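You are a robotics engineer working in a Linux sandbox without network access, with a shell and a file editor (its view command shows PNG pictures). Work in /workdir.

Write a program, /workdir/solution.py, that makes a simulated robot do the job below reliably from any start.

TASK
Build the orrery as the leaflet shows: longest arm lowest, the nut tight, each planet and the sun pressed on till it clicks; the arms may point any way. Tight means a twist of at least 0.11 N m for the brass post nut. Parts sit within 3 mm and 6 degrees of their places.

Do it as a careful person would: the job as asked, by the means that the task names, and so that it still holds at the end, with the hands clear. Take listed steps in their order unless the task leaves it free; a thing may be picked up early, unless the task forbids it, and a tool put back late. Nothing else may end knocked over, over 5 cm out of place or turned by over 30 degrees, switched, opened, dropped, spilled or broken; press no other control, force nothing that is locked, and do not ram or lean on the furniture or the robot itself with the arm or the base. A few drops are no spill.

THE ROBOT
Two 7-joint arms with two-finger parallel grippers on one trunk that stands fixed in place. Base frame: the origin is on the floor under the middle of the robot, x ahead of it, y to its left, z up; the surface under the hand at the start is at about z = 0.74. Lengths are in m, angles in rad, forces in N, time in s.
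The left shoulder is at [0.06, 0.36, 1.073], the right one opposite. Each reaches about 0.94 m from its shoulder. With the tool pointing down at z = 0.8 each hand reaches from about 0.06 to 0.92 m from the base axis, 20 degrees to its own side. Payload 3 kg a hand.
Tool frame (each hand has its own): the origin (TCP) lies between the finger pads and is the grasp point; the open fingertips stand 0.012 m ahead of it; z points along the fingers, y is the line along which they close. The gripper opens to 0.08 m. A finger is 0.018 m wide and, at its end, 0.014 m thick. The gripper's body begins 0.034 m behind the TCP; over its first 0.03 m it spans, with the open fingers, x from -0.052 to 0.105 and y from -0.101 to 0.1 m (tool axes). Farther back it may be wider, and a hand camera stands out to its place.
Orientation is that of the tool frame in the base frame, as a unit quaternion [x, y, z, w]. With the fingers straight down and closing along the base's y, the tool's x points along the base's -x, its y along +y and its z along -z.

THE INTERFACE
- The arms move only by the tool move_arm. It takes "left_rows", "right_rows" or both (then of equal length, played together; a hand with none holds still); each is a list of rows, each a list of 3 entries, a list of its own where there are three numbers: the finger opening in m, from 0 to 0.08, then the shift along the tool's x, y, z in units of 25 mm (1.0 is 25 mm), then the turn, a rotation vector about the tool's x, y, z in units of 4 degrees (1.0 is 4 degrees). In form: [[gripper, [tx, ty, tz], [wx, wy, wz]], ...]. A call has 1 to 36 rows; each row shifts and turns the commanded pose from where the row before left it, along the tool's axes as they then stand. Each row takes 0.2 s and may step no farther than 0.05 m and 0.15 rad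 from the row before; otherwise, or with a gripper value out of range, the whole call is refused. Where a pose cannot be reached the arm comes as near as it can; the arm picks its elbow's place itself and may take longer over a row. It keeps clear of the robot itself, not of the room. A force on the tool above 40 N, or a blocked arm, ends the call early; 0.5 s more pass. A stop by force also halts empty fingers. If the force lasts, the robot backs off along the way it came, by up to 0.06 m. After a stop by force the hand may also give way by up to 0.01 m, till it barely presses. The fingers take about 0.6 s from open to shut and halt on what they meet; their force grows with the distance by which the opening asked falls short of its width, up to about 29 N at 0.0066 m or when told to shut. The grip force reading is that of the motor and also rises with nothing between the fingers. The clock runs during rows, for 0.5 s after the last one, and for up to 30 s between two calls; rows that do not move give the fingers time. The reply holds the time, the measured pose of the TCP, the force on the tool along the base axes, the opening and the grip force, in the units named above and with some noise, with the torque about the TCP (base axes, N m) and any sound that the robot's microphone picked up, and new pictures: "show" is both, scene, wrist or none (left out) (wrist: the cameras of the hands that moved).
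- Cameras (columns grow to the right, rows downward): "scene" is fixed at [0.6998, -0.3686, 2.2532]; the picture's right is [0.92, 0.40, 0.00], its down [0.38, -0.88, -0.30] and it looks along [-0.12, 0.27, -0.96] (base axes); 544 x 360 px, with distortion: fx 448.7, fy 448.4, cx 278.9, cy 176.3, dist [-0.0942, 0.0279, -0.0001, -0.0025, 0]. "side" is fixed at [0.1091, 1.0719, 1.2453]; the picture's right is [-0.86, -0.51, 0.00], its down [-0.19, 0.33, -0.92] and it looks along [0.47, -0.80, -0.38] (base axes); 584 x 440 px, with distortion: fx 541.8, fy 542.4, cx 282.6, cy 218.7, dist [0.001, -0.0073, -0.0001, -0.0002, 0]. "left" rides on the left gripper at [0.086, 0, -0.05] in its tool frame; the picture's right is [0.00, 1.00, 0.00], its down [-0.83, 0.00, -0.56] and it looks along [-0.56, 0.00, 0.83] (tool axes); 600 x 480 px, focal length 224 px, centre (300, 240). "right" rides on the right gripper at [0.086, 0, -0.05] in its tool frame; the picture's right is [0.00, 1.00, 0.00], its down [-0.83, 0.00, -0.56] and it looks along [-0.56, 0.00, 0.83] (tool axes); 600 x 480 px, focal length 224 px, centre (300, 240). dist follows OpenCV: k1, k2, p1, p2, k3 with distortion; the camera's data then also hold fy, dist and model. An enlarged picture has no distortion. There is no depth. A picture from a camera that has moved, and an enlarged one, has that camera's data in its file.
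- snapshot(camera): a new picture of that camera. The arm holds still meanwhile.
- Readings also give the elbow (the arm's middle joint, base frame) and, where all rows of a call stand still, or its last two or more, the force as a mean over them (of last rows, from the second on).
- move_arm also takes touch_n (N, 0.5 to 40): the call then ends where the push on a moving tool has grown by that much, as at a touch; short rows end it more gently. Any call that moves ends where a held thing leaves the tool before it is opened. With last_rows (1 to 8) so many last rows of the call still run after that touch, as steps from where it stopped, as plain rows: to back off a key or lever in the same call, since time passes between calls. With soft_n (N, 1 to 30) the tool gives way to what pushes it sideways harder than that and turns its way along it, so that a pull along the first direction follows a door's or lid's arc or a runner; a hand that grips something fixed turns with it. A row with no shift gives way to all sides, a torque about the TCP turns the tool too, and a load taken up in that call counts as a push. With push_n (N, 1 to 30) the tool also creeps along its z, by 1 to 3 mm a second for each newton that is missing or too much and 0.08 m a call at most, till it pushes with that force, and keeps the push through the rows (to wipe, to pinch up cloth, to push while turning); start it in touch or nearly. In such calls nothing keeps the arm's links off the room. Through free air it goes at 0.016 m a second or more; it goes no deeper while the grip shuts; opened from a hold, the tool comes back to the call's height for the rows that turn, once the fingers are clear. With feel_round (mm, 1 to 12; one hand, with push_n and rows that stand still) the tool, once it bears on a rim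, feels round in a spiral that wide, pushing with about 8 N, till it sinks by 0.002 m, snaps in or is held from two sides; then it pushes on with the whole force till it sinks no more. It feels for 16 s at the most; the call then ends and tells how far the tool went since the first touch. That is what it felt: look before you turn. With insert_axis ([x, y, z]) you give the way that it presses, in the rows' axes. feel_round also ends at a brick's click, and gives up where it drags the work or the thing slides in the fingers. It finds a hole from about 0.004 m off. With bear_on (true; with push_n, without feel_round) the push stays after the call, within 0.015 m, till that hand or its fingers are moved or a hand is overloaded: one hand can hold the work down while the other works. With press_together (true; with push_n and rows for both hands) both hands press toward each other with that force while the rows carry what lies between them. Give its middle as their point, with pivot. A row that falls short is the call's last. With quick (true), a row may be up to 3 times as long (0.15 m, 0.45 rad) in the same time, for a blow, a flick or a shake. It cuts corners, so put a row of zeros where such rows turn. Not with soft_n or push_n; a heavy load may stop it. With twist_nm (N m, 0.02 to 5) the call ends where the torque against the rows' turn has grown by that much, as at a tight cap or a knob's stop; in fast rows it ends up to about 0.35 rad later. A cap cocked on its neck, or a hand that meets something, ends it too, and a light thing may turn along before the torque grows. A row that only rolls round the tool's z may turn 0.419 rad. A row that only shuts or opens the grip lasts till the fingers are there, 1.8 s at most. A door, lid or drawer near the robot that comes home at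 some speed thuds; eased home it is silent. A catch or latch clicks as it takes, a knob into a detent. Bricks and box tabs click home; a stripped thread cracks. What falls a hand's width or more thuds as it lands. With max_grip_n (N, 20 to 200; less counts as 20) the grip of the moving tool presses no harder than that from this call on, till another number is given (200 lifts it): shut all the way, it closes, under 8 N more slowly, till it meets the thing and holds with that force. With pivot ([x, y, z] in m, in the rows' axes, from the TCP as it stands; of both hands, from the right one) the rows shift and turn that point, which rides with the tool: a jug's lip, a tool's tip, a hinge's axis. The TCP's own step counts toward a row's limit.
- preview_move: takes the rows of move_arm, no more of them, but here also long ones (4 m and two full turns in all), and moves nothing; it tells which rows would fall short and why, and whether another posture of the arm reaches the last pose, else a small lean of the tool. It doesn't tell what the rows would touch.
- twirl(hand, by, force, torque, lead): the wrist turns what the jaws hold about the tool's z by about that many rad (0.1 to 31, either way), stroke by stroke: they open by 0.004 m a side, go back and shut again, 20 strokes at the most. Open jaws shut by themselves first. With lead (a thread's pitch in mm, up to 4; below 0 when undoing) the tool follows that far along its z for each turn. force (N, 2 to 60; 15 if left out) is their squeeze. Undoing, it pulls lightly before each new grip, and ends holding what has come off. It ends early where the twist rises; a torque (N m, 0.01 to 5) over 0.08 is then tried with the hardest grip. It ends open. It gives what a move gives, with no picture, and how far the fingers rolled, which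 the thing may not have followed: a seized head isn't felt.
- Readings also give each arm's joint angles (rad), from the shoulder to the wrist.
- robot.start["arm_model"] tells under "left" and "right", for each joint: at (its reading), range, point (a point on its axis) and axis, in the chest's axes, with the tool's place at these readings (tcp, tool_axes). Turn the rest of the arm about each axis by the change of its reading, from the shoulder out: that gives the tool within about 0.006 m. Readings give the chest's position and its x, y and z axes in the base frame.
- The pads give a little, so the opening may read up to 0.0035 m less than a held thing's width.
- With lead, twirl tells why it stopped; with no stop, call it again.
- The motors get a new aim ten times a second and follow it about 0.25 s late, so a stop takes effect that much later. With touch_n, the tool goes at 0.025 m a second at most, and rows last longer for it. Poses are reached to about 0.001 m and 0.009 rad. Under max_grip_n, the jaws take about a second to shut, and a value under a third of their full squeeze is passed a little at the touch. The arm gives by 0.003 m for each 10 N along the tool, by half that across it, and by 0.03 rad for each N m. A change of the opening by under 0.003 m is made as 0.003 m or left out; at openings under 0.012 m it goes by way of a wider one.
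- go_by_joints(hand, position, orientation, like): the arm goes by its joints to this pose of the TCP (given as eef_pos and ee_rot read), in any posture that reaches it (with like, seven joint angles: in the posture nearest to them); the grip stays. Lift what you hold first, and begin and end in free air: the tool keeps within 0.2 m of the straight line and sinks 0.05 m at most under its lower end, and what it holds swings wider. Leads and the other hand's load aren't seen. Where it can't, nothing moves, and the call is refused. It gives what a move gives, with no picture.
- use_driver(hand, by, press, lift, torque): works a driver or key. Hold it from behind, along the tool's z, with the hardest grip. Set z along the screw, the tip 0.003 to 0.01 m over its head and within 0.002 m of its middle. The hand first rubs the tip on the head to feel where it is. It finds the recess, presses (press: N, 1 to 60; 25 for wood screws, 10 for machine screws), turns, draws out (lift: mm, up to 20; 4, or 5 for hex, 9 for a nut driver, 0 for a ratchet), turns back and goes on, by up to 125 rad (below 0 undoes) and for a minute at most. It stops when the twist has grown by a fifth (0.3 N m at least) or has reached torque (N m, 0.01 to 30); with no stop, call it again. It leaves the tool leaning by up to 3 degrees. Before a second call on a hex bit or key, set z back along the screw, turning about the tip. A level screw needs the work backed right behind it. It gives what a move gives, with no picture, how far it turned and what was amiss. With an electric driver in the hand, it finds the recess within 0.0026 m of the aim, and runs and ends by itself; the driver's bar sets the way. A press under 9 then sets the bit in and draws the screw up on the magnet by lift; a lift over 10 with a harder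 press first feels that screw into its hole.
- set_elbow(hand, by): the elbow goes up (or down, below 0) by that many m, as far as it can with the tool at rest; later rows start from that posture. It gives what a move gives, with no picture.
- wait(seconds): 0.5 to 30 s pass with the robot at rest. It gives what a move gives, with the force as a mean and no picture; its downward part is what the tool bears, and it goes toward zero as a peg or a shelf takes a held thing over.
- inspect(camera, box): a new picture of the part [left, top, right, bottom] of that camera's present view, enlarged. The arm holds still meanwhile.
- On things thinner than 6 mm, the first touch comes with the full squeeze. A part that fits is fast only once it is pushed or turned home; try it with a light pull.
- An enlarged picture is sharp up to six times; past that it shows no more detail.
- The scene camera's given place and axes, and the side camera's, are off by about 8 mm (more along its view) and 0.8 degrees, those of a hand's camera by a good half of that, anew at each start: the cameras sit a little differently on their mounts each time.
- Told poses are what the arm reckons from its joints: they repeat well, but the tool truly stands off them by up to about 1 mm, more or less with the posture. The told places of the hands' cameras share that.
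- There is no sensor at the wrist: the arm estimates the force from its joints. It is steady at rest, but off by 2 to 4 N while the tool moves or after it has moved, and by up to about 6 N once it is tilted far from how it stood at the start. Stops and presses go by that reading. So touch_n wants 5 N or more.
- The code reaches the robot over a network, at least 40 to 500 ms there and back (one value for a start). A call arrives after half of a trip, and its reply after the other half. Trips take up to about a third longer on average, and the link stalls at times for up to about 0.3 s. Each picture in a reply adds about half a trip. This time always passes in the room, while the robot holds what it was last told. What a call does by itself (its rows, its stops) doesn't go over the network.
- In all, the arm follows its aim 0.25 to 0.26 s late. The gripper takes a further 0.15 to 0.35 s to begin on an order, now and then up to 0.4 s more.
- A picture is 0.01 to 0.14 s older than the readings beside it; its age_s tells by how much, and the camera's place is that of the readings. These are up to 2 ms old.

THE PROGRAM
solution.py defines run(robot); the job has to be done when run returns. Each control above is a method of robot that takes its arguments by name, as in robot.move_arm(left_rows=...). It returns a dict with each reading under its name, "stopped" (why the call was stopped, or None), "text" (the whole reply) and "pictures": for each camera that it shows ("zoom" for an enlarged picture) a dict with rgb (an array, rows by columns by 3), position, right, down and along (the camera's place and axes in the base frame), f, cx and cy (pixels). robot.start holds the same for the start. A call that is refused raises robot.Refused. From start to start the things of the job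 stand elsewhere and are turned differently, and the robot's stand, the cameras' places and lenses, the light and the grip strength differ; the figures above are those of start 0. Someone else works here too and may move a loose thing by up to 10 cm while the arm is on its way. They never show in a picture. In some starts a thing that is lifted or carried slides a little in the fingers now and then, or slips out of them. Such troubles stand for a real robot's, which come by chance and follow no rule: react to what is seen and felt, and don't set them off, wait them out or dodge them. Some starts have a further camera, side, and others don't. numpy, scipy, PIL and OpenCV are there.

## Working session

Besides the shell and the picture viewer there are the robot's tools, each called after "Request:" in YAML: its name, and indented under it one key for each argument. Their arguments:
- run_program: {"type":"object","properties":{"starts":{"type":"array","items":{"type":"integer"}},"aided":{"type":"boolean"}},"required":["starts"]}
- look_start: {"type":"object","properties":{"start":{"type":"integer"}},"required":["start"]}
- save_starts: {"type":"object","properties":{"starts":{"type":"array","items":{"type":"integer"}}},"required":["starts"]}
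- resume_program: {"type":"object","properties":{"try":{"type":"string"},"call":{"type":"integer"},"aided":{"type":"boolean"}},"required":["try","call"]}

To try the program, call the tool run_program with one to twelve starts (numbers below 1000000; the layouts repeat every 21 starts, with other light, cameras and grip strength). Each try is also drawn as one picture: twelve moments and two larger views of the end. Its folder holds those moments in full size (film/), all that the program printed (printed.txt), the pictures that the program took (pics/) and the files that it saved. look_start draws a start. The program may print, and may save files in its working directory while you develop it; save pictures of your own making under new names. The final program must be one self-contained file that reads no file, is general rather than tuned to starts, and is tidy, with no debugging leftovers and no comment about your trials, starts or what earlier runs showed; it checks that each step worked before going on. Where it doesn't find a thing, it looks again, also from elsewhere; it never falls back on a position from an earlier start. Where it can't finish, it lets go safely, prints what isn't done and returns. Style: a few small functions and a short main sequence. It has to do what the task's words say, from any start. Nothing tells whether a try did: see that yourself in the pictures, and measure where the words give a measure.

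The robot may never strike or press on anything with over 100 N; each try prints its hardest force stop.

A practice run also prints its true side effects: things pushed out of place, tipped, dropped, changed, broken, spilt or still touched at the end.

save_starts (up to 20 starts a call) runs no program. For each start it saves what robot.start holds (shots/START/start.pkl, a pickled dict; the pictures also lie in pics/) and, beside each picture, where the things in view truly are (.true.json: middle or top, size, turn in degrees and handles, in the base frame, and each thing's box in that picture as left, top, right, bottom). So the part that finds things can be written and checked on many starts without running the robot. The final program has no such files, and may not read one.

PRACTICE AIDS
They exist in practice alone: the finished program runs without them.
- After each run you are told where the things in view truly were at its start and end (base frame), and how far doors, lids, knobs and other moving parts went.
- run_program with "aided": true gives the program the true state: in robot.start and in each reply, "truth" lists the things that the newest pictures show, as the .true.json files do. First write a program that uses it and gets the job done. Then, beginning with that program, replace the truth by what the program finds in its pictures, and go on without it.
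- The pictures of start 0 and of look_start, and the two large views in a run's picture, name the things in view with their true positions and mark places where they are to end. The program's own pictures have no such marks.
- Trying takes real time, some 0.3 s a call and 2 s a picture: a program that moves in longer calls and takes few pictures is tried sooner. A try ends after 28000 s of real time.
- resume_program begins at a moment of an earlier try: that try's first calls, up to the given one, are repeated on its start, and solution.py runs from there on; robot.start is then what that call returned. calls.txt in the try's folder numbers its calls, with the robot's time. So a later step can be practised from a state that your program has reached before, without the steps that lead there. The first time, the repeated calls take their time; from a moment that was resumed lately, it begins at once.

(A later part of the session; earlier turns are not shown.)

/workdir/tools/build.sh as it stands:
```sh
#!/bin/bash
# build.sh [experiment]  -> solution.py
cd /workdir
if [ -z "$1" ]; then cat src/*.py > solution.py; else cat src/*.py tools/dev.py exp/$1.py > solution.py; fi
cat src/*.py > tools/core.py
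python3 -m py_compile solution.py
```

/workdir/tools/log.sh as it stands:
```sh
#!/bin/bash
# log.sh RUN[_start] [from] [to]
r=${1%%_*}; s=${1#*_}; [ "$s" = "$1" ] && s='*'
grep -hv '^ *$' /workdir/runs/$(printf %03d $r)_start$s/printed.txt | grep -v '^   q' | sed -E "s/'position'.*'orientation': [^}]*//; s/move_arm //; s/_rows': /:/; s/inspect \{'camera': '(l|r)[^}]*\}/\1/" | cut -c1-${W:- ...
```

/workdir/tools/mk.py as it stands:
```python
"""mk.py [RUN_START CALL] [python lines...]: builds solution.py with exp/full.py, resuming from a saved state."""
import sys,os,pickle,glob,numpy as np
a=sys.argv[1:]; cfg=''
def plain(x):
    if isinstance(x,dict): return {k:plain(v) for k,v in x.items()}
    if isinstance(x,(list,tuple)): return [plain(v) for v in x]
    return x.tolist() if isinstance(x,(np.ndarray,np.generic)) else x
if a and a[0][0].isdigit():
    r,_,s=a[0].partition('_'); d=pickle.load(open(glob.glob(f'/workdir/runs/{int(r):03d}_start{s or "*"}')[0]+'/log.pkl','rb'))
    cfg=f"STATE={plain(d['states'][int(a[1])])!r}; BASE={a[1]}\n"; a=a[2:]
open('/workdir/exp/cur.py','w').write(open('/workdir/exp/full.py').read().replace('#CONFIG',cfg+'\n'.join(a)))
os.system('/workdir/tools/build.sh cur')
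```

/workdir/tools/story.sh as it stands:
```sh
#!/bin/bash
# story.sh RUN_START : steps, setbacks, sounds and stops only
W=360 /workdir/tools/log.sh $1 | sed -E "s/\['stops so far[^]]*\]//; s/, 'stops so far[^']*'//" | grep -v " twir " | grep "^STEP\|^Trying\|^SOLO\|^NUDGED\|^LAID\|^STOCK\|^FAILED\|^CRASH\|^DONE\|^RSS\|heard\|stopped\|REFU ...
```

Request:
run_program:
  starts: [41]

```text
start 41: the program ran to its end; ended at 412 s after 216 calls; force stops 0; side effects: none; picture: runs/063_start41/film.png
truly, at the start (base frame, m): orrery stand middle [0.639, 0.095, 0.811], turned 165.0 degrees; blue neptune arm middle [0.571, 0.339, 0.808], turned -1.0 degrees; teal uranus arm middle [0.567, -0.128, 0.802], turned -2.0 degrees; yellow saturn arm middle [0.647, 0.388, 0.796], turned 179.0 degrees; brown jupiter arm middle [0.807, -0.275, 0.78], turned -93.0 degrees; red mars arm middle [0.651, 0.576, 0.785], turned -33.0 degrees; green earth arm middle [0.526, -0.238, 0.781], turned 68.0 degrees; white venus arm middle [0.703, 0.471, 0.776], turned 67.0 degrees; grey mercury arm middle [0.688, -0.196, 0.771], turned -89.0 degrees; cream planet ring middle [0.714, -0.304, 0.76], turned -92.0 degrees; blue neptune ball middle [0.485, 0.042, 0.748], turned 112.0 degrees; teal uranus ball middle [0.629, 0.254, 0.749], turned 19.0 degrees; yellow saturn ball middle [0.538, -0.357, 0.758], turned 148.0 degrees; brown jupiter ball middle [0.777, 0.511, 0.755], turned 177.0 degrees; red mars ball middle [0.491, -0.378, 0.746], turned -54.0 degrees; green earth ball middle [0.463, 0.623, 0.747], turned -100.0 degrees
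truly, at the end (base frame, m): orrery stand middle [0.639, 0.095, 0.811], turned 165.0 degrees; blue neptune arm middle [0.53, 0.093, 0.835], turned -179.0 degrees; teal uranus arm middle [0.567, -0.128, 0.802], turned -2.0 degrees; yellow saturn arm middle [0.647, 0.388, 0.796], turned 179.0 degrees; brown jupiter arm middle [0.807, -0.275, 0.78], turned -93.0 degrees; red mars arm middle [0.651, 0.576, 0.785], turned -33.0 degrees; green earth arm middle [0.526, -0.238, 0.781], turned 68.0 degrees; white venus arm middle [0.703, 0.471, 0.776], turned 67.0 degrees; grey mercury arm middle [0.688, -0.196, 0.771], turned -89.0 degrees; cream planet ring middle [0.714, -0.304, 0.76], turned -92.0 degrees; blue neptune ball middle [0.732, 0.209, 0.748], turned 30.0 degrees; teal uranus ball middle [0.629, 0.254, 0.749], turned 19.0 degrees; yellow saturn ball middle [0.538, -0.357, 0.758], turned 148.0 degrees; brown jupiter ball middle [0.777, 0.511, 0.755], turned 177.0 degrees; red mars ball middle [0.491, -0.378, 0.746], turned -54.0 degrees; green earth ball middle [0.463, 0.623, 0.747], turned -100.0 degrees
w 0.0215  
#212 t=405 L go_b  [0.4451, 0.109, 1.0174] y-5 p13 F [0, 0, -1] w 0.0215  
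#213 t=407 L go_b  [0.4033, 0.0599, 1.0322] y15 p30 F [1, 0, 0] w 0.0215  
#214 pic51 left  
seated 0.0018 [-1.5  1.6  1.8] 2.7 w0.79
DONE at call 214
#215 t=410 L go_b  [0.4228, 0.2673, 1.0867] y14 p14 F [1, 0, 0] w 0.0215  
#216 t=412 L go_b  [0.3405, 0.38, 1.1197] y0 p0 F [3, 0, 0] w 0.0215  
RSS 390 CPU 150
```

```bash
cd /workdir; grep STOCK runs/063_start41/printed.txt; python3 tools/mk.py; rm -rf /tmp/src_064; cp -r src /tmp/src_064
```

```text
STOCK missing []
```

Request:
run_program:
  starts: [61,62,70,63,48,55,64,65,67,26,50,87]

```text
start 61: the program ran to its end; ended at 3209 s after 1642 calls; force stops 0; side effects: none; picture: runs/064_start61/film.png
truly, at the start (base frame, m): orrery stand middle [0.592, 0.067, 0.811], turned 33.0 degrees; blue neptune arm middle [0.58, 0.292, 0.808], turned 0.0 degrees; teal uranus arm middle [0.568, -0.152, 0.802], turned 0.0 degrees; yellow saturn arm middle [0.881, 0.413, 0.787], turned -76.0 degrees; brown jupiter arm middle [0.58, -0.091, 0.78], turned -164.0 degrees; red mars arm middle [0.528, 0.343, 0.787], turned 166.0 degrees; green earth arm middle [0.472, -0.223, 0.781], turned -140.0 degrees; white venus arm middle [0.451, 0.233, 0.767], turned -146.0 degrees; grey mercury arm middle [0.439, -0.041, 0.762], turned 102.0 degrees; cream planet ring middle [0.723, -0.322, 0.76], turned -90.0 degrees; blue neptune ball middle [0.579, -0.304, 0.757], turned 71.0 degrees; teal uranus ball middle [0.644, 0.508, 0.758], turned 31.0 degrees; yellow saturn ball middle [0.487, -0.396, 0.758], turned 141.0 degrees; brown jupiter ball middle [0.592, 0.544, 0.753], turned 35.0 degrees; red mars ball middle [0.797, -0.356, 0.746], turned -35.0 degrees; green earth ball middle [0.683, 0.398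, 0.756], turned 102.0 degrees
truly, at the end (base frame, m): orrery stand middle [0.592, 0.067, 0.811], turned 33.0 degrees; blue neptune arm middle [0.482, 0.056, 0.834], turned -174.0 degrees; teal uranus arm middle [0.512, 0.011, 0.84], turned -144.0 degrees; yellow saturn arm middle [0.514, 0.087, 0.846], turned 165.0 degrees; brown jupiter arm middle [0.545, 0.03, 0.851], turned -141.0 degrees; red mars arm middle [0.547, 0.078, 0.861], turned 165.0 degrees; green earth arm middle [0.562, 0.046, 0.866], turned -144.0 degrees; white venus arm middle [0.616, 0.069, 0.874], turned 4.0 degrees; grey mercury arm middle [0.575, 0.071, 0.879], turned 164.0 degrees; cream planet ring middle [0.429, 0.109, 0.906], turned -90.0 degrees; blue neptune ball middle [0.365, 0.043, 0.896], turned -102.0 degrees; teal uranus ball middle [0.426, -0.05, 0.898], turned -163.0 degrees; yellow saturn ball middle [0.429, 0.109, 0.9], turned 79.0 degrees; brown jupiter ball middle [0.492, -0.012, 0.901], turned 71.0 degrees; red mars ball middle [0.494, 0.091, 0.903], turned -38.0 degrees; green earth ball middle [0.526, 0.02, 0.903], turned 58.0 degrees
2 left  
seated -0.0003 [-0.1 -0.3 -0.3] 1.5 w0.98
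DONE at call 1638
#1639 t=3202 L go_b  [0.4788, 0.1832, 1.0976] y-149 p17 F [2, -2, 0] w 0.0413  
#1640 t=3204 L go_b  [0.4419, 0.2642, 1.1269] y-98 p1 F [2, -3, 0] w 0.0413  
#1641 t=3206 L go_b  [0.3929, 0.3311, 1.1338] y-48 p-4 F [3, -3, 1] w 0.0413  
#1642 t=3209 L go_b  [0.3396, 0.3803, 1.1206] y0 p-0 F [3, -2, 1] w 0.0413  
RSS 386 CPU 554

start 62: the program ran to its end; ended at 2583 s after 1467 calls; force stops 0; side effects: none; picture: runs/064_start62/film.png
truly, at the start (base frame, m): orrery stand middle [0.639, 0.095, 0.811], turned 165.0 degrees; blue neptune arm middle [0.571, 0.339, 0.808], turned -1.0 degrees; teal uranus arm middle [0.567, -0.128, 0.802], turned -2.0 degrees; yellow saturn arm middle [0.647, 0.388, 0.796], turned 179.0 degrees; brown jupiter arm middle [0.807, -0.275, 0.78], turned -93.0 degrees; red mars arm middle [0.651, 0.576, 0.785], turned -33.0 degrees; green earth arm middle [0.526, -0.238, 0.781], turned 68.0 degrees; white venus arm middle [0.703, 0.471, 0.776], turned 67.0 degrees; grey mercury arm middle [0.688, -0.196, 0.771], turned -89.0 degrees; cream planet ring middle [0.714, -0.304, 0.76], turned -92.0 degrees; blue neptune ball middle [0.485, 0.042, 0.748], turned 112.0 degrees; teal uranus ball middle [0.629, 0.254, 0.749], turned 19.0 degrees; yellow saturn ball middle [0.538, -0.357, 0.758], turned 148.0 degrees; brown jupiter ball middle [0.777, 0.511, 0.755], turned 177.0 degrees; red mars ball middle [0.491, -0.378, 0.746], turned -54.0 degrees; green earth ball middle [0.463, 0.623, 0.747], turned -100.0 degrees
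truly, at the end (base frame, m): orrery stand middle [0.639, 0.095, 0.811], turned 165.0 degrees; blue neptune arm middle [0.53, 0.089, 0.834], turned -177.0 degrees; teal uranus arm middle [0.558, 0.042, 0.84], turned -147.0 degrees; yellow saturn arm middle [0.563, 0.118, 0.846], turned 162.0 degrees; brown jupiter arm middle [0.592, 0.059, 0.851], turned -142.0 degrees; red mars arm middle [0.595, 0.108, 0.862], turned 163.0 degrees; green earth arm middle [0.609, 0.074, 0.866], turned -146.0 degrees; white venus arm middle [0.664, 0.096, 0.874], turned 5.0 degrees; grey mercury arm middle [0.623, 0.1, 0.879], turned 162.0 degrees; cream planet ring middle [0.478, 0.143, 0.905], turned -84.0 degrees; blue neptune ball middle [0.412, 0.082, 0.896], turned -32.0 degrees; teal uranus ball middle [0.469, -0.016, 0.898], turned 79.0 degrees; yellow saturn ball middle [0.479, 0.143, 0.899], turned 161.0 degrees; brown jupiter ball middle [0.538, 0.018, 0.902], turned -175.0 degrees; red mars ball middle [0.544, 0.123, 0.903], turned -84.0 degrees; green earth ball middle [0.572, 0.05, 0.904], turned -130.0 degrees
7 left  
seated -0.0002 [-0.2 -0.5 -0.2] 1.5 w0.99
DONE at call 1463
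#1464 t=2577 L go_b  [0.5109, 0.1977, 1.1027] y-160 p16 F [0, -1, -1] w 0.0415  
#1465 t=2579 L go_b  [0.4613, 0.2758, 1.1357] y-105 p-0 F [2, -3, -1] w 0.0415  
#1466 t=2581 L go_b  [0.4002, 0.337, 1.1408] y-52 p-5 F [3, 0, 2] w 0.0415  
#1467 t=2583 L go_b  [0.3397, 0.3801, 1.1197] y0 p0 F [3, 1, 0] w 0.0415  
RSS 397 CPU 517

start 70: the program ran to its end; ended at 3805 s after 1848 calls; force stops 0; side effects: none; picture: runs/064_start70/film.png
truly, at the start (base frame, m): orrery stand middle [0.714, 0.038, 0.811], turned -87.0 degrees; blue neptune arm middle [0.68, 0.242, 0.808], turned 0.0 degrees; teal uranus arm middle [0.668, -0.202, 0.802], turned 0.0 degrees; yellow saturn arm middle [0.755, 0.292, 0.796], turned -180.0 degrees; brown jupiter arm middle [0.684, -0.521, 0.78], turned -26.0 degrees; red mars arm middle [0.606, 0.166, 0.778], turned -2.0 degrees; green earth arm middle [0.746, -0.118, 0.772], turned 106.0 degrees; white venus arm middle [0.55, 0.534, 0.767], turned 62.0 degrees; grey mercury arm middle [0.759, -0.291, 0.771], turned 23.0 degrees; cream planet ring middle [0.823, -0.372, 0.76], turned -90.0 degrees; blue neptune ball middle [0.689, -0.418, 0.757], turned 5.0 degrees; teal uranus ball middle [0.577, 0.104, 0.749], turned -161.0 degrees; yellow saturn ball middle [0.611, -0.104, 0.758], turned 155.0 degrees; brown jupiter ball middle [0.633, 0.398, 0.765], turned 56.0 degrees; red mars ball middle [0.926, -0.393, 0.746], turned 47.0 degrees; green earth ball middle [0.842, 0.087, 0.747], turned 89.0 degrees
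truly, at the end (base frame, m): orrery stand middle [0.714, 0.038, 0.811], turned -87.0 degrees; blue neptune arm middle [0.604, 0.04, 0.834], turned 179.0 degrees; teal uranus arm middle [0.628, -0.008, 0.84], turned -151.0 degrees; yellow saturn arm middle [0.64, 0.068, 0.846], turned 157.0 degrees; brown jupiter arm middle [0.664, 0.007, 0.851], turned -147.0 degrees; red mars arm middle [0.671, 0.055, 0.861], turned 157.0 degrees; green earth arm middle [0.682, 0.021, 0.866], turned -151.0 degrees; white venus arm middle [0.738, 0.039, 0.874], turned 2.0 degrees; grey mercury arm middle [0.698, 0.045, 0.879], turned 156.0 degrees; cream planet ring middle [0.558, 0.102, 0.905], turned -126.0 degrees; blue neptune ball middle [0.486, 0.041, 0.896], turned -43.0 degrees; teal uranus ball middle [0.535, -0.058, 0.897], turned -168.0 degrees; yellow saturn ball middle [0.558, 0.102, 0.899], turned 15.0 degrees; brown jupiter ball middle [0.606, -0.03, 0.901], turned 169.0 degrees; red mars ball middle [0.621, 0.075, 0.903], turned -91.0 degrees; green earth ball middle [0.643, 0.0, 0.904], turned -52.0 degrees
1844 t=3798 L go_b  [0.5582, 0.1955, 1.0324] y-90 p40 F [0, 1, 1] w 0.055  
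#1845 pic475 left  
seated -0.0001 [ 0.4  0.1 -0.1] 0.6 w0.90
DONE at call 1845
#1846 t=3801 L go_b  [0.4891, 0.249, 1.0854] y-68 p28 F [0, 0, -1] w 0.055  
#1847 t=3803 L go_b  [0.4142, 0.3119, 1.1108] y-36 p9 F [0, 0, 1] w 0.055  
#1848 t=3805 L go_b  [0.3403, 0.3806, 1.12] y-0 p0 F [0, -1, 0] w 0.055  
RSS 397 CPU 680

start 63: the program ran to its end; ended at 2277 s after 1390 calls; force stops 0; side effects: none; picture: runs/064_start63/film.png
truly, at the start (base frame, m): orrery stand middle [0.478, 0.077, 0.811], turned -23.0 degrees; blue neptune arm middle [0.48, 0.342, 0.808], turned 0.0 degrees; teal uranus arm middle [0.468, -0.102, 0.802], turned 0.0 degrees; yellow saturn arm middle [0.71, 0.603, 0.787], turned -2.0 degrees; brown jupiter arm middle [0.575, -0.152, 0.789], turned 180.0 degrees; red mars arm middle [0.357, 0.478, 0.787], turned -40.0 degrees; green earth arm middle [0.324, -0.009, 0.772], turned 99.0 degrees; white venus arm middle [0.522, 0.252, 0.767], turned -135.0 degrees; grey mercury arm middle [0.534, -0.315, 0.771], turned -87.0 degrees; cream planet ring middle [0.623, -0.272, 0.76], turned -90.0 degrees; blue neptune ball middle [0.706, -0.306, 0.748], turned -32.0 degrees; teal uranus ball middle [0.429, 0.276, 0.749], turned -105.0 degrees; yellow saturn ball middle [0.334, -0.271, 0.758], turned 147.0 degrees; brown jupiter ball middle [0.718, 0.487, 0.753], turned -49.0 degrees; red mars ball middle [0.536, -0.401, 0.746], turned -143.0 degrees; green earth ball middle [0.395, 0.402, 0.756], turned 90.0 degrees
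truly, at the end (base frame, m): orrery stand middle [0.478, 0.077, 0.811], turned -23.0 degrees; blue neptune arm middle [0.37, 0.055, 0.834], turned -169.0 degrees; teal uranus arm middle [0.394, 0.027, 0.84], turned -149.0 degrees; yellow saturn arm middle [0.406, 0.11, 0.846], turned 155.0 degrees; brown jupiter arm middle [0.427, 0.046, 0.851], turned -149.0 degrees; red mars arm middle [0.436, 0.095, 0.862], turned 155.0 degrees; green earth arm middle [0.446, 0.059, 0.866], turned -151.0 degrees; white venus arm middle [0.502, 0.074, 0.874], turned -6.0 degrees; grey mercury arm middle [0.463, 0.084, 0.879], turned 154.0 degrees; cream planet ring middle [0.325, 0.146, 0.905], turned -88.0 degrees; blue neptune ball middle [0.255, 0.032, 0.896], turned 42.0 degrees; teal uranus ball middle [0.303, -0.026, 0.897], turned 58.0 degrees; yellow saturn ball middle [0.326, 0.146, 0.899], turned 48.0 degrees; brown jupiter ball middle [0.369, 0.011, 0.901], turned 140.0 degrees; red mars ball middle [0.387, 0.117, 0.904], turned -53.0 degrees; green earth ball middle [0.407, 0.038, 0.904], turned 51.0 degrees
361 left  
seated -0.0003 [ 0.3 -0.1 -0.3] 3.0 w0.99
DONE at call 1386
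#1387 t=2271 L go_b  [0.3952, 0.1889, 1.0784] y-160 p17 F [1, 4, -4] w 0.0416  
#1388 t=2273 L go_b  [0.3887, 0.2623, 1.1017] y-105 p1 F [1, 1, -4] w 0.0416  
#1389 t=2275 L go_b  [0.3687, 0.3263, 1.1157] y-52 p-5 F [0, 2, -5] w 0.0416  
#1390 t=2277 L go_b  [0.3399, 0.3799, 1.12] y0 p0 F [2, 3, -4] w 0.0416  
RSS 386 CPU 492

start 48: the program ran to its end; ended at 2781 s after 1473 calls; force stops 0; side effects: none; picture: runs/064_start48/film.png
truly, at the start (base frame, m): orrery stand middle [0.503, 0.124, 0.811], turned -31.0 degrees; blue neptune arm middle [0.48, 0.342, 0.808], turned 0.0 degrees; teal uranus arm middle [0.468, -0.102, 0.802], turned 0.0 degrees; yellow saturn arm middle [0.641, 0.553, 0.796], turned 79.0 degrees; brown jupiter arm middle [0.575, -0.152, 0.789], turned 180.0 degrees; red mars arm middle [0.464, 0.544, 0.787], turned 94.0 degrees; green earth arm middle [0.54, -0.022, 0.772], turned 169.0 degrees; white venus arm middle [0.517, 0.268, 0.767], turned -1.0 degrees; grey mercury arm middle [0.349, -0.323, 0.771], turned -170.0 degrees; cream planet ring middle [0.623, -0.272, 0.76], turned -90.0 degrees; blue neptune ball middle [0.561, -0.254, 0.757], turned 25.0 degrees; teal uranus ball middle [0.673, 0.4, 0.749], turned 100.0 degrees; yellow saturn ball middle [0.491, -0.384, 0.758], turned 160.0 degrees; brown jupiter ball middle [0.396, 0.518, 0.762], turned -118.0 degrees; red mars ball middle [0.441, -0.399, 0.746], turned 45.0 degrees; green earth ball middle [0.435, 0.383, 0.756], turned 175.0 degrees
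truly, at the end (base frame, m): orrery stand middle [0.503, 0.124, 0.811], turned -31.0 degrees; blue neptune arm middle [0.394, 0.115, 0.835], turned -175.0 degrees; teal uranus arm middle [0.427, 0.064, 0.841], turned -141.0 degrees; yellow saturn arm middle [0.436, 0.166, 0.847], turned 147.0 degrees; brown jupiter arm middle [0.449, 0.101, 0.851], turned -156.0 degrees; red mars arm middle [0.464, 0.148, 0.862], turned 147.0 degrees; green earth arm middle [0.469, 0.112, 0.866], turned -159.0 degrees; white venus arm middle [0.527, 0.119, 0.874], turned -12.0 degrees; grey mercury arm middle [0.489, 0.133, 0.879], turned 148.0 degrees; cream planet ring middle [0.623, -0.272, 0.76], turned -90.0 degrees; blue neptune ball middle [0.277, 0.106, 0.897], turned 16.0 degrees; teal uranus ball middle [0.423, 0.171, 0.749], turned -142.0 degrees; yellow saturn ball middle [0.491, -0.384, 0.758], turned 160.0 degrees; brown jupiter ball middle [0.396, 0.518, 0.762], turned -118.0 degrees; red mars ball middle [0.419, 0.177, 0.903], turned -155.0 degrees; green earth ball middle [0.427, 0.096, 0.904], turned 39.0 degrees
 w 0.0  
#1470 t=2777 L go_b  [0.4265, 0.207, 0.9546] y-37 p1 F [0, 2, 1] w 0.0  
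#1471 t=2779 L go_b  [0.4232, 0.1901, 0.9506] y-3 p-5 F [1, 0, 2] w 0.0  
#1472 t=2781 L go_b  [0.4192, 0.1679, 0.9479] y30 p-0 F [0, 1, -1] w 0.0  
#1473 pic351 left  
close uranus True 0.88 [0.425 0.176 0.751] 61
Trying again: no hand gets at the uranus.
RSS 386 CPU 866
FAILED Failed('the uranus would not go on')

start 55: the program ran to its end; ended at 3247 s after 1591 calls; force stops 0; side effects: none; picture: runs/064_start55/film.png
truly, at the start (base frame, m): orrery stand middle [0.623, 0.127, 0.811], turned -95.0 degrees; blue neptune arm middle [0.58, 0.342, 0.808], turned 0.0 degrees; teal uranus arm middle [0.565, -0.116, 0.802], turned -4.0 degrees; yellow saturn arm middle [0.77, 0.411, 0.795], turned -178.0 degrees; brown jupiter arm middle [0.676, -0.009, 0.78], turned 161.0 degrees; red mars arm middle [0.416, 0.549, 0.778], turned 92.0 degrees; green earth arm middle [0.484, -0.182, 0.781], turned -145.0 degrees; white venus arm middle [0.696, 0.489, 0.776], turned 82.0 degrees; grey mercury arm middle [0.463, 0.037, 0.762], turned 152.0 degrees; cream planet ring middle [0.708, -0.296, 0.76], turned -94.0 degrees; blue neptune ball middle [0.482, -0.346, 0.748], turned 174.0 degrees; teal uranus ball middle [0.735, 0.313, 0.755], turned -98.0 degrees; yellow saturn ball middle [0.551, -0.248, 0.765], turned 130.0 degrees; brown jupiter ball middle [0.782, 0.531, 0.753], turned -122.0 degrees; red mars ball middle [0.524, -0.349, 0.746], turned -140.0 degrees; green earth ball middle [0.51, 0.307, 0.75], turned 74.0 degrees
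truly, at the end (base frame, m): orrery stand middle [0.623, 0.127, 0.811], turned -95.0 degrees; blue neptune arm middle [0.513, 0.129, 0.835], turned 179.0 degrees; teal uranus arm middle [0.536, 0.083, 0.84], turned -153.0 degrees; yellow saturn arm middle [0.554, 0.167, 0.846], turned 149.0 degrees; brown jupiter arm middle [0.568, 0.103, 0.851], turned -156.0 degrees; red mars arm middle [0.582, 0.149, 0.861], turned 150.0 degrees; green earth arm middle [0.589, 0.114, 0.866], turned -158.0 degrees; white venus arm middle [0.647, 0.123, 0.874], turned -7.0 degrees; grey mercury arm middle [0.608, 0.135, 0.879], turned 149.0 degrees; cream planet ring middle [0.478, 0.212, 0.905], turned -10.0 degrees; blue neptune ball middle [0.395, 0.132, 0.896], turned -20.0 degrees; teal uranus ball middle [0.441, 0.035, 0.898], turned 106.0 degrees; yellow saturn ball middle [0.478, 0.212, 0.899], turned -20.0 degrees; brown jupiter ball middle [0.506, 0.077, 0.901], turned 56.0 degrees; red mars ball middle [0.535, 0.175, 0.903], turned -163.0 degrees; green earth ball middle [0.547, 0.098, 0.903], turned -22.0 degrees
eft  
seated -0.0001 [-0.  -0.4 -0.1] 2.2 w0.98
DONE at call 1587
#1588 t=3240 L go_b  [0.5221, 0.2368, 1.0963] y-162 p21 F [-2, -1, -1] w 0.0414  
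#1589 t=3242 L go_b  [0.4656, 0.3001, 1.1343] y-105 p-1 F [-2, -2, -1] w 0.0414  
#1590 t=3244 L go_b  [0.4005, 0.3481, 1.1415] y-52 p-8 F [0, 0, 0] w 0.0414  
#1591 t=3247 L go_b  [0.3396, 0.3805, 1.1204] y0 p0 F [1, 0, 0] w 0.0414  
RSS 386 CPU 621

start 64: the program ran to its end; ended at 2482 s after 940 calls; force stops 0; side effects: none; picture: runs/064_start64/film.png
truly, at the start (base frame, m): orrery stand middle [0.602, 0.115, 0.811], turned 12.0 degrees; blue neptune arm middle [0.58, 0.342, 0.808], turned 0.0 degrees; teal uranus arm middle [0.568, -0.102, 0.802], turned 0.0 degrees; yellow saturn arm middle [0.655, 0.392, 0.796], turned 180.0 degrees; brown jupiter arm middle [0.909, -0.241, 0.78], turned -89.0 degrees; red mars arm middle [0.518, 0.442, 0.787], turned 0.0 degrees; green earth arm middle [0.608, -0.151, 0.781], turned -14.0 degrees; white venus arm middle [0.644, 0.283, 0.767], turned 163.0 degrees; grey mercury arm middle [0.45, -0.194, 0.771], turned -141.0 degrees; cream planet ring middle [0.723, -0.272, 0.76], turned -90.0 degrees; blue neptune ball middle [0.471, -0.346, 0.748], turned -21.0 degrees; teal uranus ball middle [0.574, 0.282, 0.749], turned -3.0 degrees; yellow saturn ball middle [0.537, -0.03, 0.758], turned 61.0 degrees; brown jupiter ball middle [0.525, 0.258, 0.753], turned -17.0 degrees; red mars ball middle [0.776, -0.012, 0.746], turned -163.0 degrees; green earth ball middle [0.49, 0.227, 0.747], turned 124.0 degrees
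truly, at the end (base frame, m): orrery stand middle [0.602, 0.115, 0.811], turned 12.0 degrees; blue neptune arm middle [0.493, 0.12, 0.835], turned 178.0 degrees; teal uranus arm middle [0.514, 0.074, 0.841], turned -154.0 degrees; yellow saturn arm middle [0.537, 0.16, 0.846], turned 145.0 degrees; brown jupiter arm middle [0.548, 0.092, 0.851], turned -156.0 degrees; red mars arm middle [0.564, 0.141, 0.861], turned 145.0 degrees; green earth arm middle [0.567, 0.106, 0.866], turned -164.0 degrees; white venus arm middle [0.626, 0.112, 0.874], turned -8.0 degrees; grey mercury arm middle [0.588, 0.125, 0.879], turned 144.0 degrees; cream planet ring middle [0.723, -0.272, 0.76], turned -90.0 degrees; blue neptune ball middle [0.471, -0.346, 0.748], turned -21.0 degrees; teal uranus ball middle [0.574, 0.282, 0.749], turned -3.0 degrees; yellow saturn ball middle [0.537, -0.03, 0.758], turned 61.0 degrees; brown jupiter ball middle [0.525, 0.258, 0.753], turned -17.0 degrees; red mars ball middle [0.52, 0.172, 0.903], turned -90.0 degrees; green earth ball middle [0.496, 0.211, 0.747], turned 106.0 degrees
, -3] w 0.0  
#937 t=2477 L go_b  [0.4705, 0.2192, 0.9189] y-16 p3 F [1, 0, -1] w 0.0  
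#938 t=2479 L go_b  [0.4653, 0.1969, 0.9178] y15 p-6 F [2, 1, -2] w 0.0  
#939 t=2482 L go_b  [0.4621, 0.1758, 0.9181] y45 p-4 F [2, 1, 0] w 0.0  
#940 pic234 left  
close earth True 0.76 [0.493 0.215 0.749] 64
Trying again: no hand gets at the earth.
RSS 390 CPU 838
FAILED Failed('the earth would not go on')

start 65: the program ran to its end; ended at 3367 s after 1792 calls; force stops 0; side effects: none; picture: runs/064_start65/film.png
truly, at the start (base frame, m): orrery stand middle [0.561, 0.159, 0.811], turned 59.0 degrees; blue neptune arm middle [0.58, 0.342, 0.808], turned 0.0 degrees; teal uranus arm middle [0.559, -0.074, 0.802], turned 0.0 degrees; yellow saturn arm middle [0.815, 0.367, 0.793], turned -1.0 degrees; brown jupiter arm middle [0.731, -0.161, 0.789], turned 14.0 degrees; red mars arm middle [0.511, 0.647, 0.778], turned 128.0 degrees; green earth arm middle [0.53, -0.383, 0.772], turned -101.0 degrees; white venus arm middle [0.642, 0.598, 0.771], turned 115.0 degrees; grey mercury arm middle [0.623, -0.288, 0.771], turned 76.0 degrees; cream planet ring middle [0.713, -0.244, 0.76], turned -90.0 degrees; blue neptune ball middle [0.407, -0.216, 0.748], turned 177.0 degrees; teal uranus ball middle [0.477, 0.384, 0.758], turned -147.0 degrees; yellow saturn ball middle [0.472, 0.018, 0.758], turned -51.0 degrees; brown jupiter ball middle [0.721, 0.295, 0.753], turned 176.0 degrees; red mars ball middle [0.463, -0.274, 0.755], turned -121.0 degrees; green earth ball middle [0.803, 0.559, 0.747], turned -105.0 degrees
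truly, at the end (base frame, m): orrery stand middle [0.561, 0.159, 0.811], turned 59.0 degrees; blue neptune arm middle [0.456, 0.192, 0.835], turned 162.0 degrees; teal uranus arm middle [0.47, 0.124, 0.84], turned -158.0 degrees; yellow saturn arm middle [0.495, 0.203, 0.846], turned 146.0 degrees; brown jupiter arm middle [0.514, 0.123, 0.851], turned -142.0 degrees; red mars arm middle [0.522, 0.184, 0.862], turned 146.0 degrees; green earth arm middle [0.531, 0.14, 0.867], turned -147.0 degrees; white venus arm middle [0.585, 0.155, 0.874], turned -11.0 degrees; grey mercury arm middle [0.547, 0.168, 0.879], turned 146.0 degrees; cream planet ring middle [0.42, 0.251, 0.905], turned -120.0 degrees; blue neptune ball middle [0.344, 0.226, 0.896], turned -88.0 degrees; teal uranus ball middle [0.372, 0.086, 0.897], turned 52.0 degrees; yellow saturn ball middle [0.421, 0.251, 0.899], turned -102.0 degrees; brown jupiter ball middle [0.46, 0.083, 0.902], turned 93.0 degrees; red mars ball middle [0.477, 0.213, 0.903], turned -68.0 degrees; green earth ball middle [0.493, 0.116, 0.905], turned -80.0 degrees
  
#1788 pic441 left  
seated 0.0002 [ 0.1 -0.1  0.2] 1.7 w0.97
DONE at call 1788
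#1789 t=3361 L go_b  [0.4523, 0.2702, 1.0847] y-159 p15 F [1, -2, 0] w 0.0  
#1790 t=3363 L go_b  [0.4177, 0.3161, 1.1093] y-104 p-3 F [0, -1, -1] w 0.0  
#1791 t=3365 L go_b  [0.378, 0.3539, 1.1211] y-52 p-7 F [0, -3, 0] w 0.0  
#1792 t=3367 L go_b  [0.34, 0.3801, 1.1203] y0 p0 F [0, -2, 0] w 0.0  
RSS 390 CPU 948

start 67: the program ran to its end; ended at 3639 s after 1801 calls; force stops 0; side effects: orrery saturn on the floor; picture: runs/064_start67/film.png
truly, at the start (base frame, m): orrery stand middle [0.608, 0.002, 0.811], turned -127.0 degrees; blue neptune arm middle [0.62, 0.248, 0.808], turned 0.0 degrees; teal uranus arm middle [0.592, -0.212, 0.802], turned 5.0 degrees; yellow saturn arm middle [0.68, 0.555, 0.787], turned -179.0 degrees; brown jupiter arm middle [0.702, -0.253, 0.789], turned -175.0 degrees; red mars arm middle [0.557, 0.347, 0.787], turned 0.0 degrees; green earth arm middle [0.557, -0.301, 0.781], turned 109.0 degrees; white venus arm middle [0.708, 0.15, 0.767], turned -164.0 degrees; grey mercury arm middle [0.726, -0.52, 0.762], turned 7.0 degrees; cream planet ring middle [0.76, -0.369, 0.76], turned -85.0 degrees; blue neptune ball middle [0.844, -0.456, 0.748], turned -55.0 degrees; teal uranus ball middle [0.525, 0.524, 0.748], turned 7.0 degrees; yellow saturn ball middle [0.75, -0.082, 0.758], turned -105.0 degrees; brown jupiter ball middle [0.461, 0.146, 0.753], turned 108.0 degrees; red mars ball middle [0.613, -0.14, 0.746], turned -10.0 degrees; green earth ball middle [0.589, 0.451, 0.756], turned 151.0 degrees
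truly, at the end (base frame, m): orrery stand middle [0.608, 0.002, 0.811], turned -127.0 degrees; blue neptune arm middle [0.498, -0.01, 0.835], turned -174.0 degrees; teal uranus arm middle [0.527, -0.054, 0.841], turned -145.0 degrees; yellow saturn arm middle [0.532, 0.025, 0.846], turned 162.0 degrees; brown jupiter arm middle [0.559, -0.033, 0.851], turned -144.0 degrees; red mars arm middle [0.563, 0.015, 0.861], turned 163.0 degrees; green earth arm middle [0.577, -0.019, 0.866], turned -145.0 degrees; white venus arm middle [0.632, 0.001, 0.874], turned -1.0 degrees; grey mercury arm middle [0.591, 0.006, 0.879], turned 163.0 degrees; cream planet ring middle [0.76, -0.369, 0.76], turned -85.0 degrees; blue neptune ball middle [0.381, -0.022, 0.897], turned -20.0 degrees; teal uranus ball middle [0.44, -0.113, 0.898], turned -44.0 degrees; yellow saturn ball middle [0.16, 0.639, 0.016], turned -19.0 degrees; brown jupiter ball middle [0.461, 0.146, 0.753], turned 108.0 degrees; red mars ball middle [0.511, 0.03, 0.904], turned -105.0 degrees; green earth ball middle [0.541, -0.044, 0.903], turned 144.0 degrees
1, 2, 0] w 0.0  
#1795 pic486 right  
#1796 t=3632 R go_b  [0.82, -0.4723, 1.0727] y120 p-20 F [0, 4, 0] w 0.0  
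#1797 pic487 right  
#1798 t=3635 R go_b  [0.6799, -0.4633, 1.0732] y90 p-20 F [0, 2, -1] w 0.0  
#1799 pic488 right  
#1800 t=3638 R go_b  [0.4765, -0.4721, 1.0733] y120 p-20 F [-2, 3, -1] w 0.0  
#1801 pic489 right  
RSS 559 CPU 603
FAILED Missing('the saturn is nowhere to be seen')

start 26: the program ran to its end; ended at 1671 s after 835 calls; force stops 1, the hardest at 40 N; side effects: orrery venus is still touched; picture: runs/064_start26/film.png
truly, at the start (base frame, m): orrery stand middle [0.618, 0.076, 0.811], turned 88.0 degrees; blue neptune arm middle [0.63, 0.292, 0.808], turned 0.0 degrees; teal uranus arm middle [0.618, -0.152, 0.802], turned 0.0 degrees; yellow saturn arm middle [0.68, 0.578, 0.792], turned 123.0 degrees; brown jupiter arm middle [0.714, -0.431, 0.78], turned -15.0 degrees; red mars arm middle [0.548, 0.191, 0.778], turned -172.0 degrees; green earth arm middle [0.507, -0.221, 0.781], turned -38.0 degrees; white venus arm middle [0.844, 0.447, 0.767], turned 103.0 degrees; grey mercury arm middle [0.644, -0.079, 0.762], turned -77.0 degrees; cream planet ring middle [0.773, -0.322, 0.76], turned -90.0 degrees; blue neptune ball middle [0.783, -0.088, 0.748], turned -32.0 degrees; teal uranus ball middle [0.639, 0.194, 0.749], turned 174.0 degrees; yellow saturn ball middle [0.494, -0.086, 0.758], turned 18.0 degrees; brown jupiter ball middle [0.796, 0.549, 0.753], turned 155.0 degrees; red mars ball middle [0.759, -0.219, 0.755], turned -49.0 degrees; green earth ball middle [0.761, 0.244, 0.747], turned -107.0 degrees
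truly, at the end (base frame, m): orrery stand middle [0.618, 0.076, 0.811], turned 88.0 degrees; blue neptune arm middle [0.509, 0.071, 0.835], turned -178.0 degrees; teal uranus arm middle [0.535, 0.026, 0.841], turned -149.0 degrees; yellow saturn arm middle [0.547, 0.111, 0.846], turned 153.0 degrees; brown jupiter arm middle [0.567, 0.047, 0.851], turned -150.0 degrees; red mars arm middle [0.577, 0.096, 0.861], turned 153.0 degrees; green earth arm middle [0.586, 0.06, 0.866], turned -154.0 degrees; white venus arm middle [0.642, 0.08, 0.874], turned 10.0 degrees; grey mercury arm middle [0.603, 0.084, 0.879], turned 151.0 degrees; cream planet ring middle [0.773, -0.322, 0.76], turned -90.0 degrees; blue neptune ball middle [0.783, -0.088, 0.748], turned -32.0 degrees; teal uranus ball middle [0.639, 0.194, 0.749], turned 174.0 degrees; yellow saturn ball middle [0.494, -0.086, 0.758], turned 18.0 degrees; brown jupiter ball middle [0.796, 0.549, 0.753], turned 155.0 degrees; red mars ball middle [0.528, 0.119, 0.903], turned -65.0 degrees; green earth ball middle [0.545, 0.041, 0.904], turned 26.0 degrees
iew of [0.619 0.077 0.84 ].
Trying again: the right hand finds no room.
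Trying again: no camera gets a view of [0.619 0.077 0.84 ].
Trying again: the right hand finds no room.
Trying again: no camera gets a view of [0.619 0.077 0.84 ].
Trying again: the right hand finds no room.
Trying again: no camera gets a view of [0.619 0.077 0.84 ].
RSS 388 CPU 389
FAILED Failed('the venus would not go on')

start 50: the program ran to its end; ended at 2392 s after 1359 calls; force stops 0; side effects: none; picture: runs/064_start50/film.png
truly, at the start (base frame, m): orrery stand middle [0.522, 0.121, 0.811], turned -94.0 degrees; blue neptune arm middle [0.526, 0.328, 0.808], turned 1.0 degrees; teal uranus arm middle [0.515, -0.088, 0.802], turned 0.0 degrees; yellow saturn arm middle [0.6, 0.38, 0.796], turned -179.0 degrees; brown jupiter arm middle [0.665, 0.083, 0.78], turned 73.0 degrees; red mars arm middle [0.461, 0.427, 0.787], turned 1.0 degrees; green earth arm middle [0.427, -0.015, 0.772], turned -169.0 degrees; white venus arm middle [0.721, 0.602, 0.767], turned 95.0 degrees; grey mercury arm middle [0.453, -0.363, 0.762], turned -9.0 degrees; cream planet ring middle [0.671, -0.257, 0.76], turned -90.0 degrees; blue neptune ball middle [0.462, -0.222, 0.757], turned -165.0 degrees; teal uranus ball middle [0.73, 0.368, 0.749], turned -115.0 degrees; yellow saturn ball middle [0.592, -0.363, 0.758], turned 152.0 degrees; brown jupiter ball middle [0.546, 0.508, 0.765], turned 62.0 degrees; red mars ball middle [0.677, -0.358, 0.746], turned 131.0 degrees; green earth ball middle [0.724, 0.466, 0.747], turned 98.0 degrees
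truly, at the end (base frame, m): orrery stand middle [0.522, 0.121, 0.811], turned -94.0 degrees; blue neptune arm middle [0.417, 0.087, 0.835], turned -162.0 degrees; teal uranus arm middle [0.436, 0.074, 0.84], turned -151.0 degrees; yellow saturn arm middle [0.451, 0.158, 0.846], turned 151.0 degrees; brown jupiter arm middle [0.47, 0.091, 0.851], turned -150.0 degrees; red mars arm middle [0.481, 0.142, 0.861], turned 151.0 degrees; green earth arm middle [0.489, 0.105, 0.866], turned -154.0 degrees; white venus arm middle [0.546, 0.117, 0.874], turned -9.0 degrees; grey mercury arm middle [0.507, 0.129, 0.879], turned 150.0 degrees; cream planet ring middle [0.671, -0.257, 0.76], turned -90.0 degrees; blue neptune ball middle [0.305, 0.052, 0.898], turned -19.0 degrees; teal uranus ball middle [0.822, -0.091, 0.749], turned -26.0 degrees; yellow saturn ball middle [0.592, -0.363, 0.758], turned 152.0 degrees; brown jupiter ball middle [0.546, 0.508, 0.765], turned 93.0 degrees; red mars ball middle [0.433, 0.167, 0.903], turned -66.0 degrees; green earth ball middle [0.448, 0.086, 0.904], turned -58.0 degrees

#1356 t=2388 R go_b  [0.8013, -0.1327, 0.8832] y23 p17 F [0, 0, -2] w 0.0  
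#1357 t=2390 R go_b  [0.8183, -0.146, 0.8814] y54 p9 F [-1, 1, 0] w 0.0  
#1358 t=2392 R go_b  [0.8213, -0.1296, 0.8929] y90 p20 F [0, -1, 1] w 0.0  
#1359 pic362 right  
close uranus True 0.85 [ 0.824 -0.086  0.751] 64
Trying again: no hand gets at the uranus.
RSS 386 CPU 648
FAILED Failed('the uranus would not go on')

start 87: the program ran to its end; ended at 3669 s after 1623 calls; force stops 0; side effects: orrery neptune is still touched; picture: runs/064_start87/film.png
truly, at the start (base frame, m): orrery stand middle [0.555, 0.048, 0.811], turned -176.0 degrees; blue neptune arm middle [0.53, 0.292, 0.808], turned 0.0 degrees; teal uranus arm middle [0.518, -0.152, 0.802], turned 0.0 degrees; yellow saturn arm middle [0.595, 0.198, 0.787], turned 162.0 degrees; brown jupiter arm middle [0.467, -0.44, 0.78], turned 175.0 degrees; red mars arm middle [0.365, 0.512, 0.778], turned 93.0 degrees; green earth arm middle [0.458, -0.252, 0.781], turned 0.0 degrees; white venus arm middle [0.685, 0.548, 0.772], turned 108.0 degrees; grey mercury arm middle [0.836, -0.307, 0.762], turned 70.0 degrees; cream planet ring middle [0.673, -0.322, 0.76], turned -90.0 degrees; blue neptune ball middle [0.675, -0.236, 0.757], turned -55.0 degrees; teal uranus ball middle [0.417, 0.184, 0.749], turned -148.0 degrees; yellow saturn ball middle [0.678, -0.071, 0.758], turned -127.0 degrees; brown jupiter ball middle [0.583, 0.453, 0.762], turned 66.0 degrees; red mars ball middle [0.449, -0.203, 0.755], turned 7.0 degrees; green earth ball middle [0.377, 0.308, 0.747], turned 14.0 degrees
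truly, at the end (base frame, m): orrery stand middle [0.53, 0.049, 0.811], turned -177.0 degrees; blue neptune arm middle [0.42, 0.051, 0.835], turned 179.0 degrees; teal uranus arm middle [0.445, 0.002, 0.841], turned -150.0 degrees; yellow saturn arm middle [0.456, 0.079, 0.846], turned 158.0 degrees; brown jupiter arm middle [0.481, 0.016, 0.851], turned -146.0 degrees; red mars arm middle [0.487, 0.066, 0.861], turned 158.0 degrees; green earth arm middle [0.498, 0.031, 0.866], turned -149.0 degrees; white venus arm middle [0.554, 0.045, 0.874], turned -10.0 degrees; grey mercury arm middle [0.514, 0.056, 0.879], turned 157.0 degrees; cream planet ring middle [0.673, -0.322, 0.76], turned -90.0 degrees; blue neptune ball middle [0.29, 0.074, 0.873], turned 12.0 degrees; teal uranus ball middle [0.417, 0.184, 0.749], turned -148.0 degrees; yellow saturn ball middle [0.678, -0.071, 0.758], turned -127.0 degrees; brown jupiter ball middle [0.583, 0.453, 0.762], turned 66.0 degrees; red mars ball middle [0.437, 0.086, 0.903], turned -66.0 degrees; green earth ball middle [0.46, 0.009, 0.903], turned -172.0 degrees
0 p0 F [1, 1, 0] w 0.0304  
#1619 t=3661 L go_b  [0.2864, 0.0739, 0.8857] y98 p59 F [-1, 1, -1] w 0.0192  
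#1620 t=3664 R go_b  [0.4405, -0.2513, 1.1454] y64 p-3 F [0, -1, -1] w 0.0304  
#1621 t=3666 R go_b  [0.4884, -0.0682, 1.0892] y134 p23 F [0, -1, -2] w 0.0304  
#1622 t=3668 R go_b  [0.4261, 0.1124, 0.96] y-165 p50 F [0, 0, -1] w 0.0304  
#1623 pic367 left  
RSS 386 CPU 1476
FAILED Budget()
```

```bash
cd /workdir; for s in 48 64 67 26 50 87; do echo "== $s"; tools/story.sh 64_$s | cut -c1-1800; done
```

```text
== 48
STOCK missing [] |neptune arm 82 LAID |uranus arm 154 |saturn arm 207 |jupiter arm 261 |mars arm 317 |earth arm 375 |venus arm 427 !venus arm has turned too far. |mercury arm 496 |nut 539 |sun 600 |mars 673 3x !mars did not click. LAID |earth 937 |venus 997 |mercury 1069 LAID SOLO |neptune 1163 |uranus 1257 @1276L thud !uranus has left fingers. NUDGED uranus 13x !no hand gets at uranus. RSS 386 CPU 866 FAILED Failed('the uranus would not go on') 
== 64
STOCK missing [] |neptune arm 84 |uranus arm 146 |saturn arm 227 |jupiter arm 265 |mars arm 319 |earth arm 368 |venus arm 428 |mercury arm 480 |nut 529 @562L stopped |sun 602 |mars 667 NUDGED mars LAID |earth 778 !no hand gets at earth. @800L stopped NUDGED earth 13x !no hand gets at earth. RSS 390 CPU 838 FAILED Failed('the earth would not go on') 
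== 67
STOCK missing [] |neptune arm 82 |uranus arm 137 |saturn arm 197 |jupiter arm 252 |mars arm 302 |earth arm 353 @374R thud !earth arm has left fingers. LAID |venus arm 453 |mercury arm 500 |nut 551 |sun 637 |mars 705 |earth 777 2x !earth did not click. LAID |venus 1006 @1029R stopped !venus has left fingers. !venus cannot be lined up. |mercury 1175 LAID SOLO !mercury did not click. SOLO |neptune 1292 |uranus 1370 |saturn 1445 @1468R thud !saturn has left fingers. @1469R thud, thud 2x !saturn is nowhere to be seen. RSS 559 CPU 603 FAILED Missing('the saturn is nowhere to be seen') 
== 26
STOCK missing [] |neptune arm 82 |uranus arm 132 |saturn arm 181 |jupiter arm 217 |mars arm 265 |earth arm 306 |venus arm 357 |mercury arm 413 |nut 461 LAID |sun 565 |mars 626 @642R stopped |earth 695 |venus 752 !venus did not click. !no camera gets a view of [0.619 0.077 0.84 ]. !right hand finds no room. !no camera gets a view of [0.619 0.077 0.84 ]. !right hand finds no room. !no camera gets a view of [0.619 0.077 0.84 ]. !right hand finds no room. !no camera gets a view of [0.619 0.077 0.84 ]. !right hand finds no room. !no camera gets a view of [0.619 0.077 0.84 ]. !right hand finds no room. !no camera gets a view of [0.619 0.077 0.84 ]. !right hand finds no room. !no camera gets a view of [0.619 0.077 0.84 ]. !right hand finds no room. !no camera gets a view of [0.619 0.077 0.84 ]. !right hand finds no room. !no camera gets a view of [0.619 0.077 0.84 ]. !right hand finds no room. !no camera gets a view of [0.619 0.077 0.84 ]. !right hand finds no room. !no camera gets a view of [0.619 0.077 0.84 ]. !right hand finds no room. !no camera gets a view of [0.619 0.077 0.84 ]. !right hand finds no room. !no camera gets a view of [0.619 0.077 0.84 ]. !right hand finds no room. !no camera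 gets a view of [0.619 0.077 0.84 ]. RSS 388 CPU 389 FAILED Failed('the venus would not go on') 
== 50
STOCK missing [] |neptune arm 81 |uranus arm 149 |saturn arm 209 |jupiter arm 260 |mars arm 316 |earth arm 356 |venus arm 405 |mercury arm 456 |nut 505 @539L stopped @553L stopped @583L stopped @593L stopped !nut does not slide on. |sun 685 |mars 757 |earth 848 |venus 919 |mercury 998 LAID |neptune 1095 |uranus 1169 LAID @1226R stopped !uranus has left fingers. @1254R stopped NUDGED uranus 4x !no hand gets at uranus. NUDGED uranus 8x !no hand gets at uranus. RSS 386 CPU 648 FAILED Failed('the uranus would not go on') 
== 87
STOCK missing [] |neptune arm 82 |uranus arm 136 |saturn arm 190 |jupiter arm 237 @260R thud !jupiter arm has left fingers. |mars arm 333 |earth arm 381 |venus arm 441 @462L thud !venus arm has left fingers. |mercury arm 532 |nut 584 2x !nut has turned too far. |sun 680 |mars 761 |earth 861 LAID |venus 965 |mercury 1049 LAID |neptune 1143 !fingers did not get neptune arm. !left hand finds no clear way to [ 0.32  -0.096  0.842]. !left hand finds no clear way to [ 0.319 -0.095  0.841]. LAID !fingers did not get neptune arm. 2x !neptune arm is not where it was. LAID 3x !neptune arm is not where it was. @1384 refused @1385 refused 2x LAID SOLO !neptune arm is not where it was. SOLO !neptune arm is not where it was. !no camera gets a view of [0.531 0.047 0.84 ]. SOLO 3x !neptune arm is not where it was. LAID @1544L thud !neptune has left fingers. SOLO !neptune arm is not where it was. !no camera gets a view of [0.531 0.049 0.84 ]. SOLO !neptune arm is not where it was. SOLO !neptune arm is not where it was. !no camera gets a view of [0.53 0.05 0.84]. SOLO RSS 386 CPU 1476 FAILED Budget() 
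```

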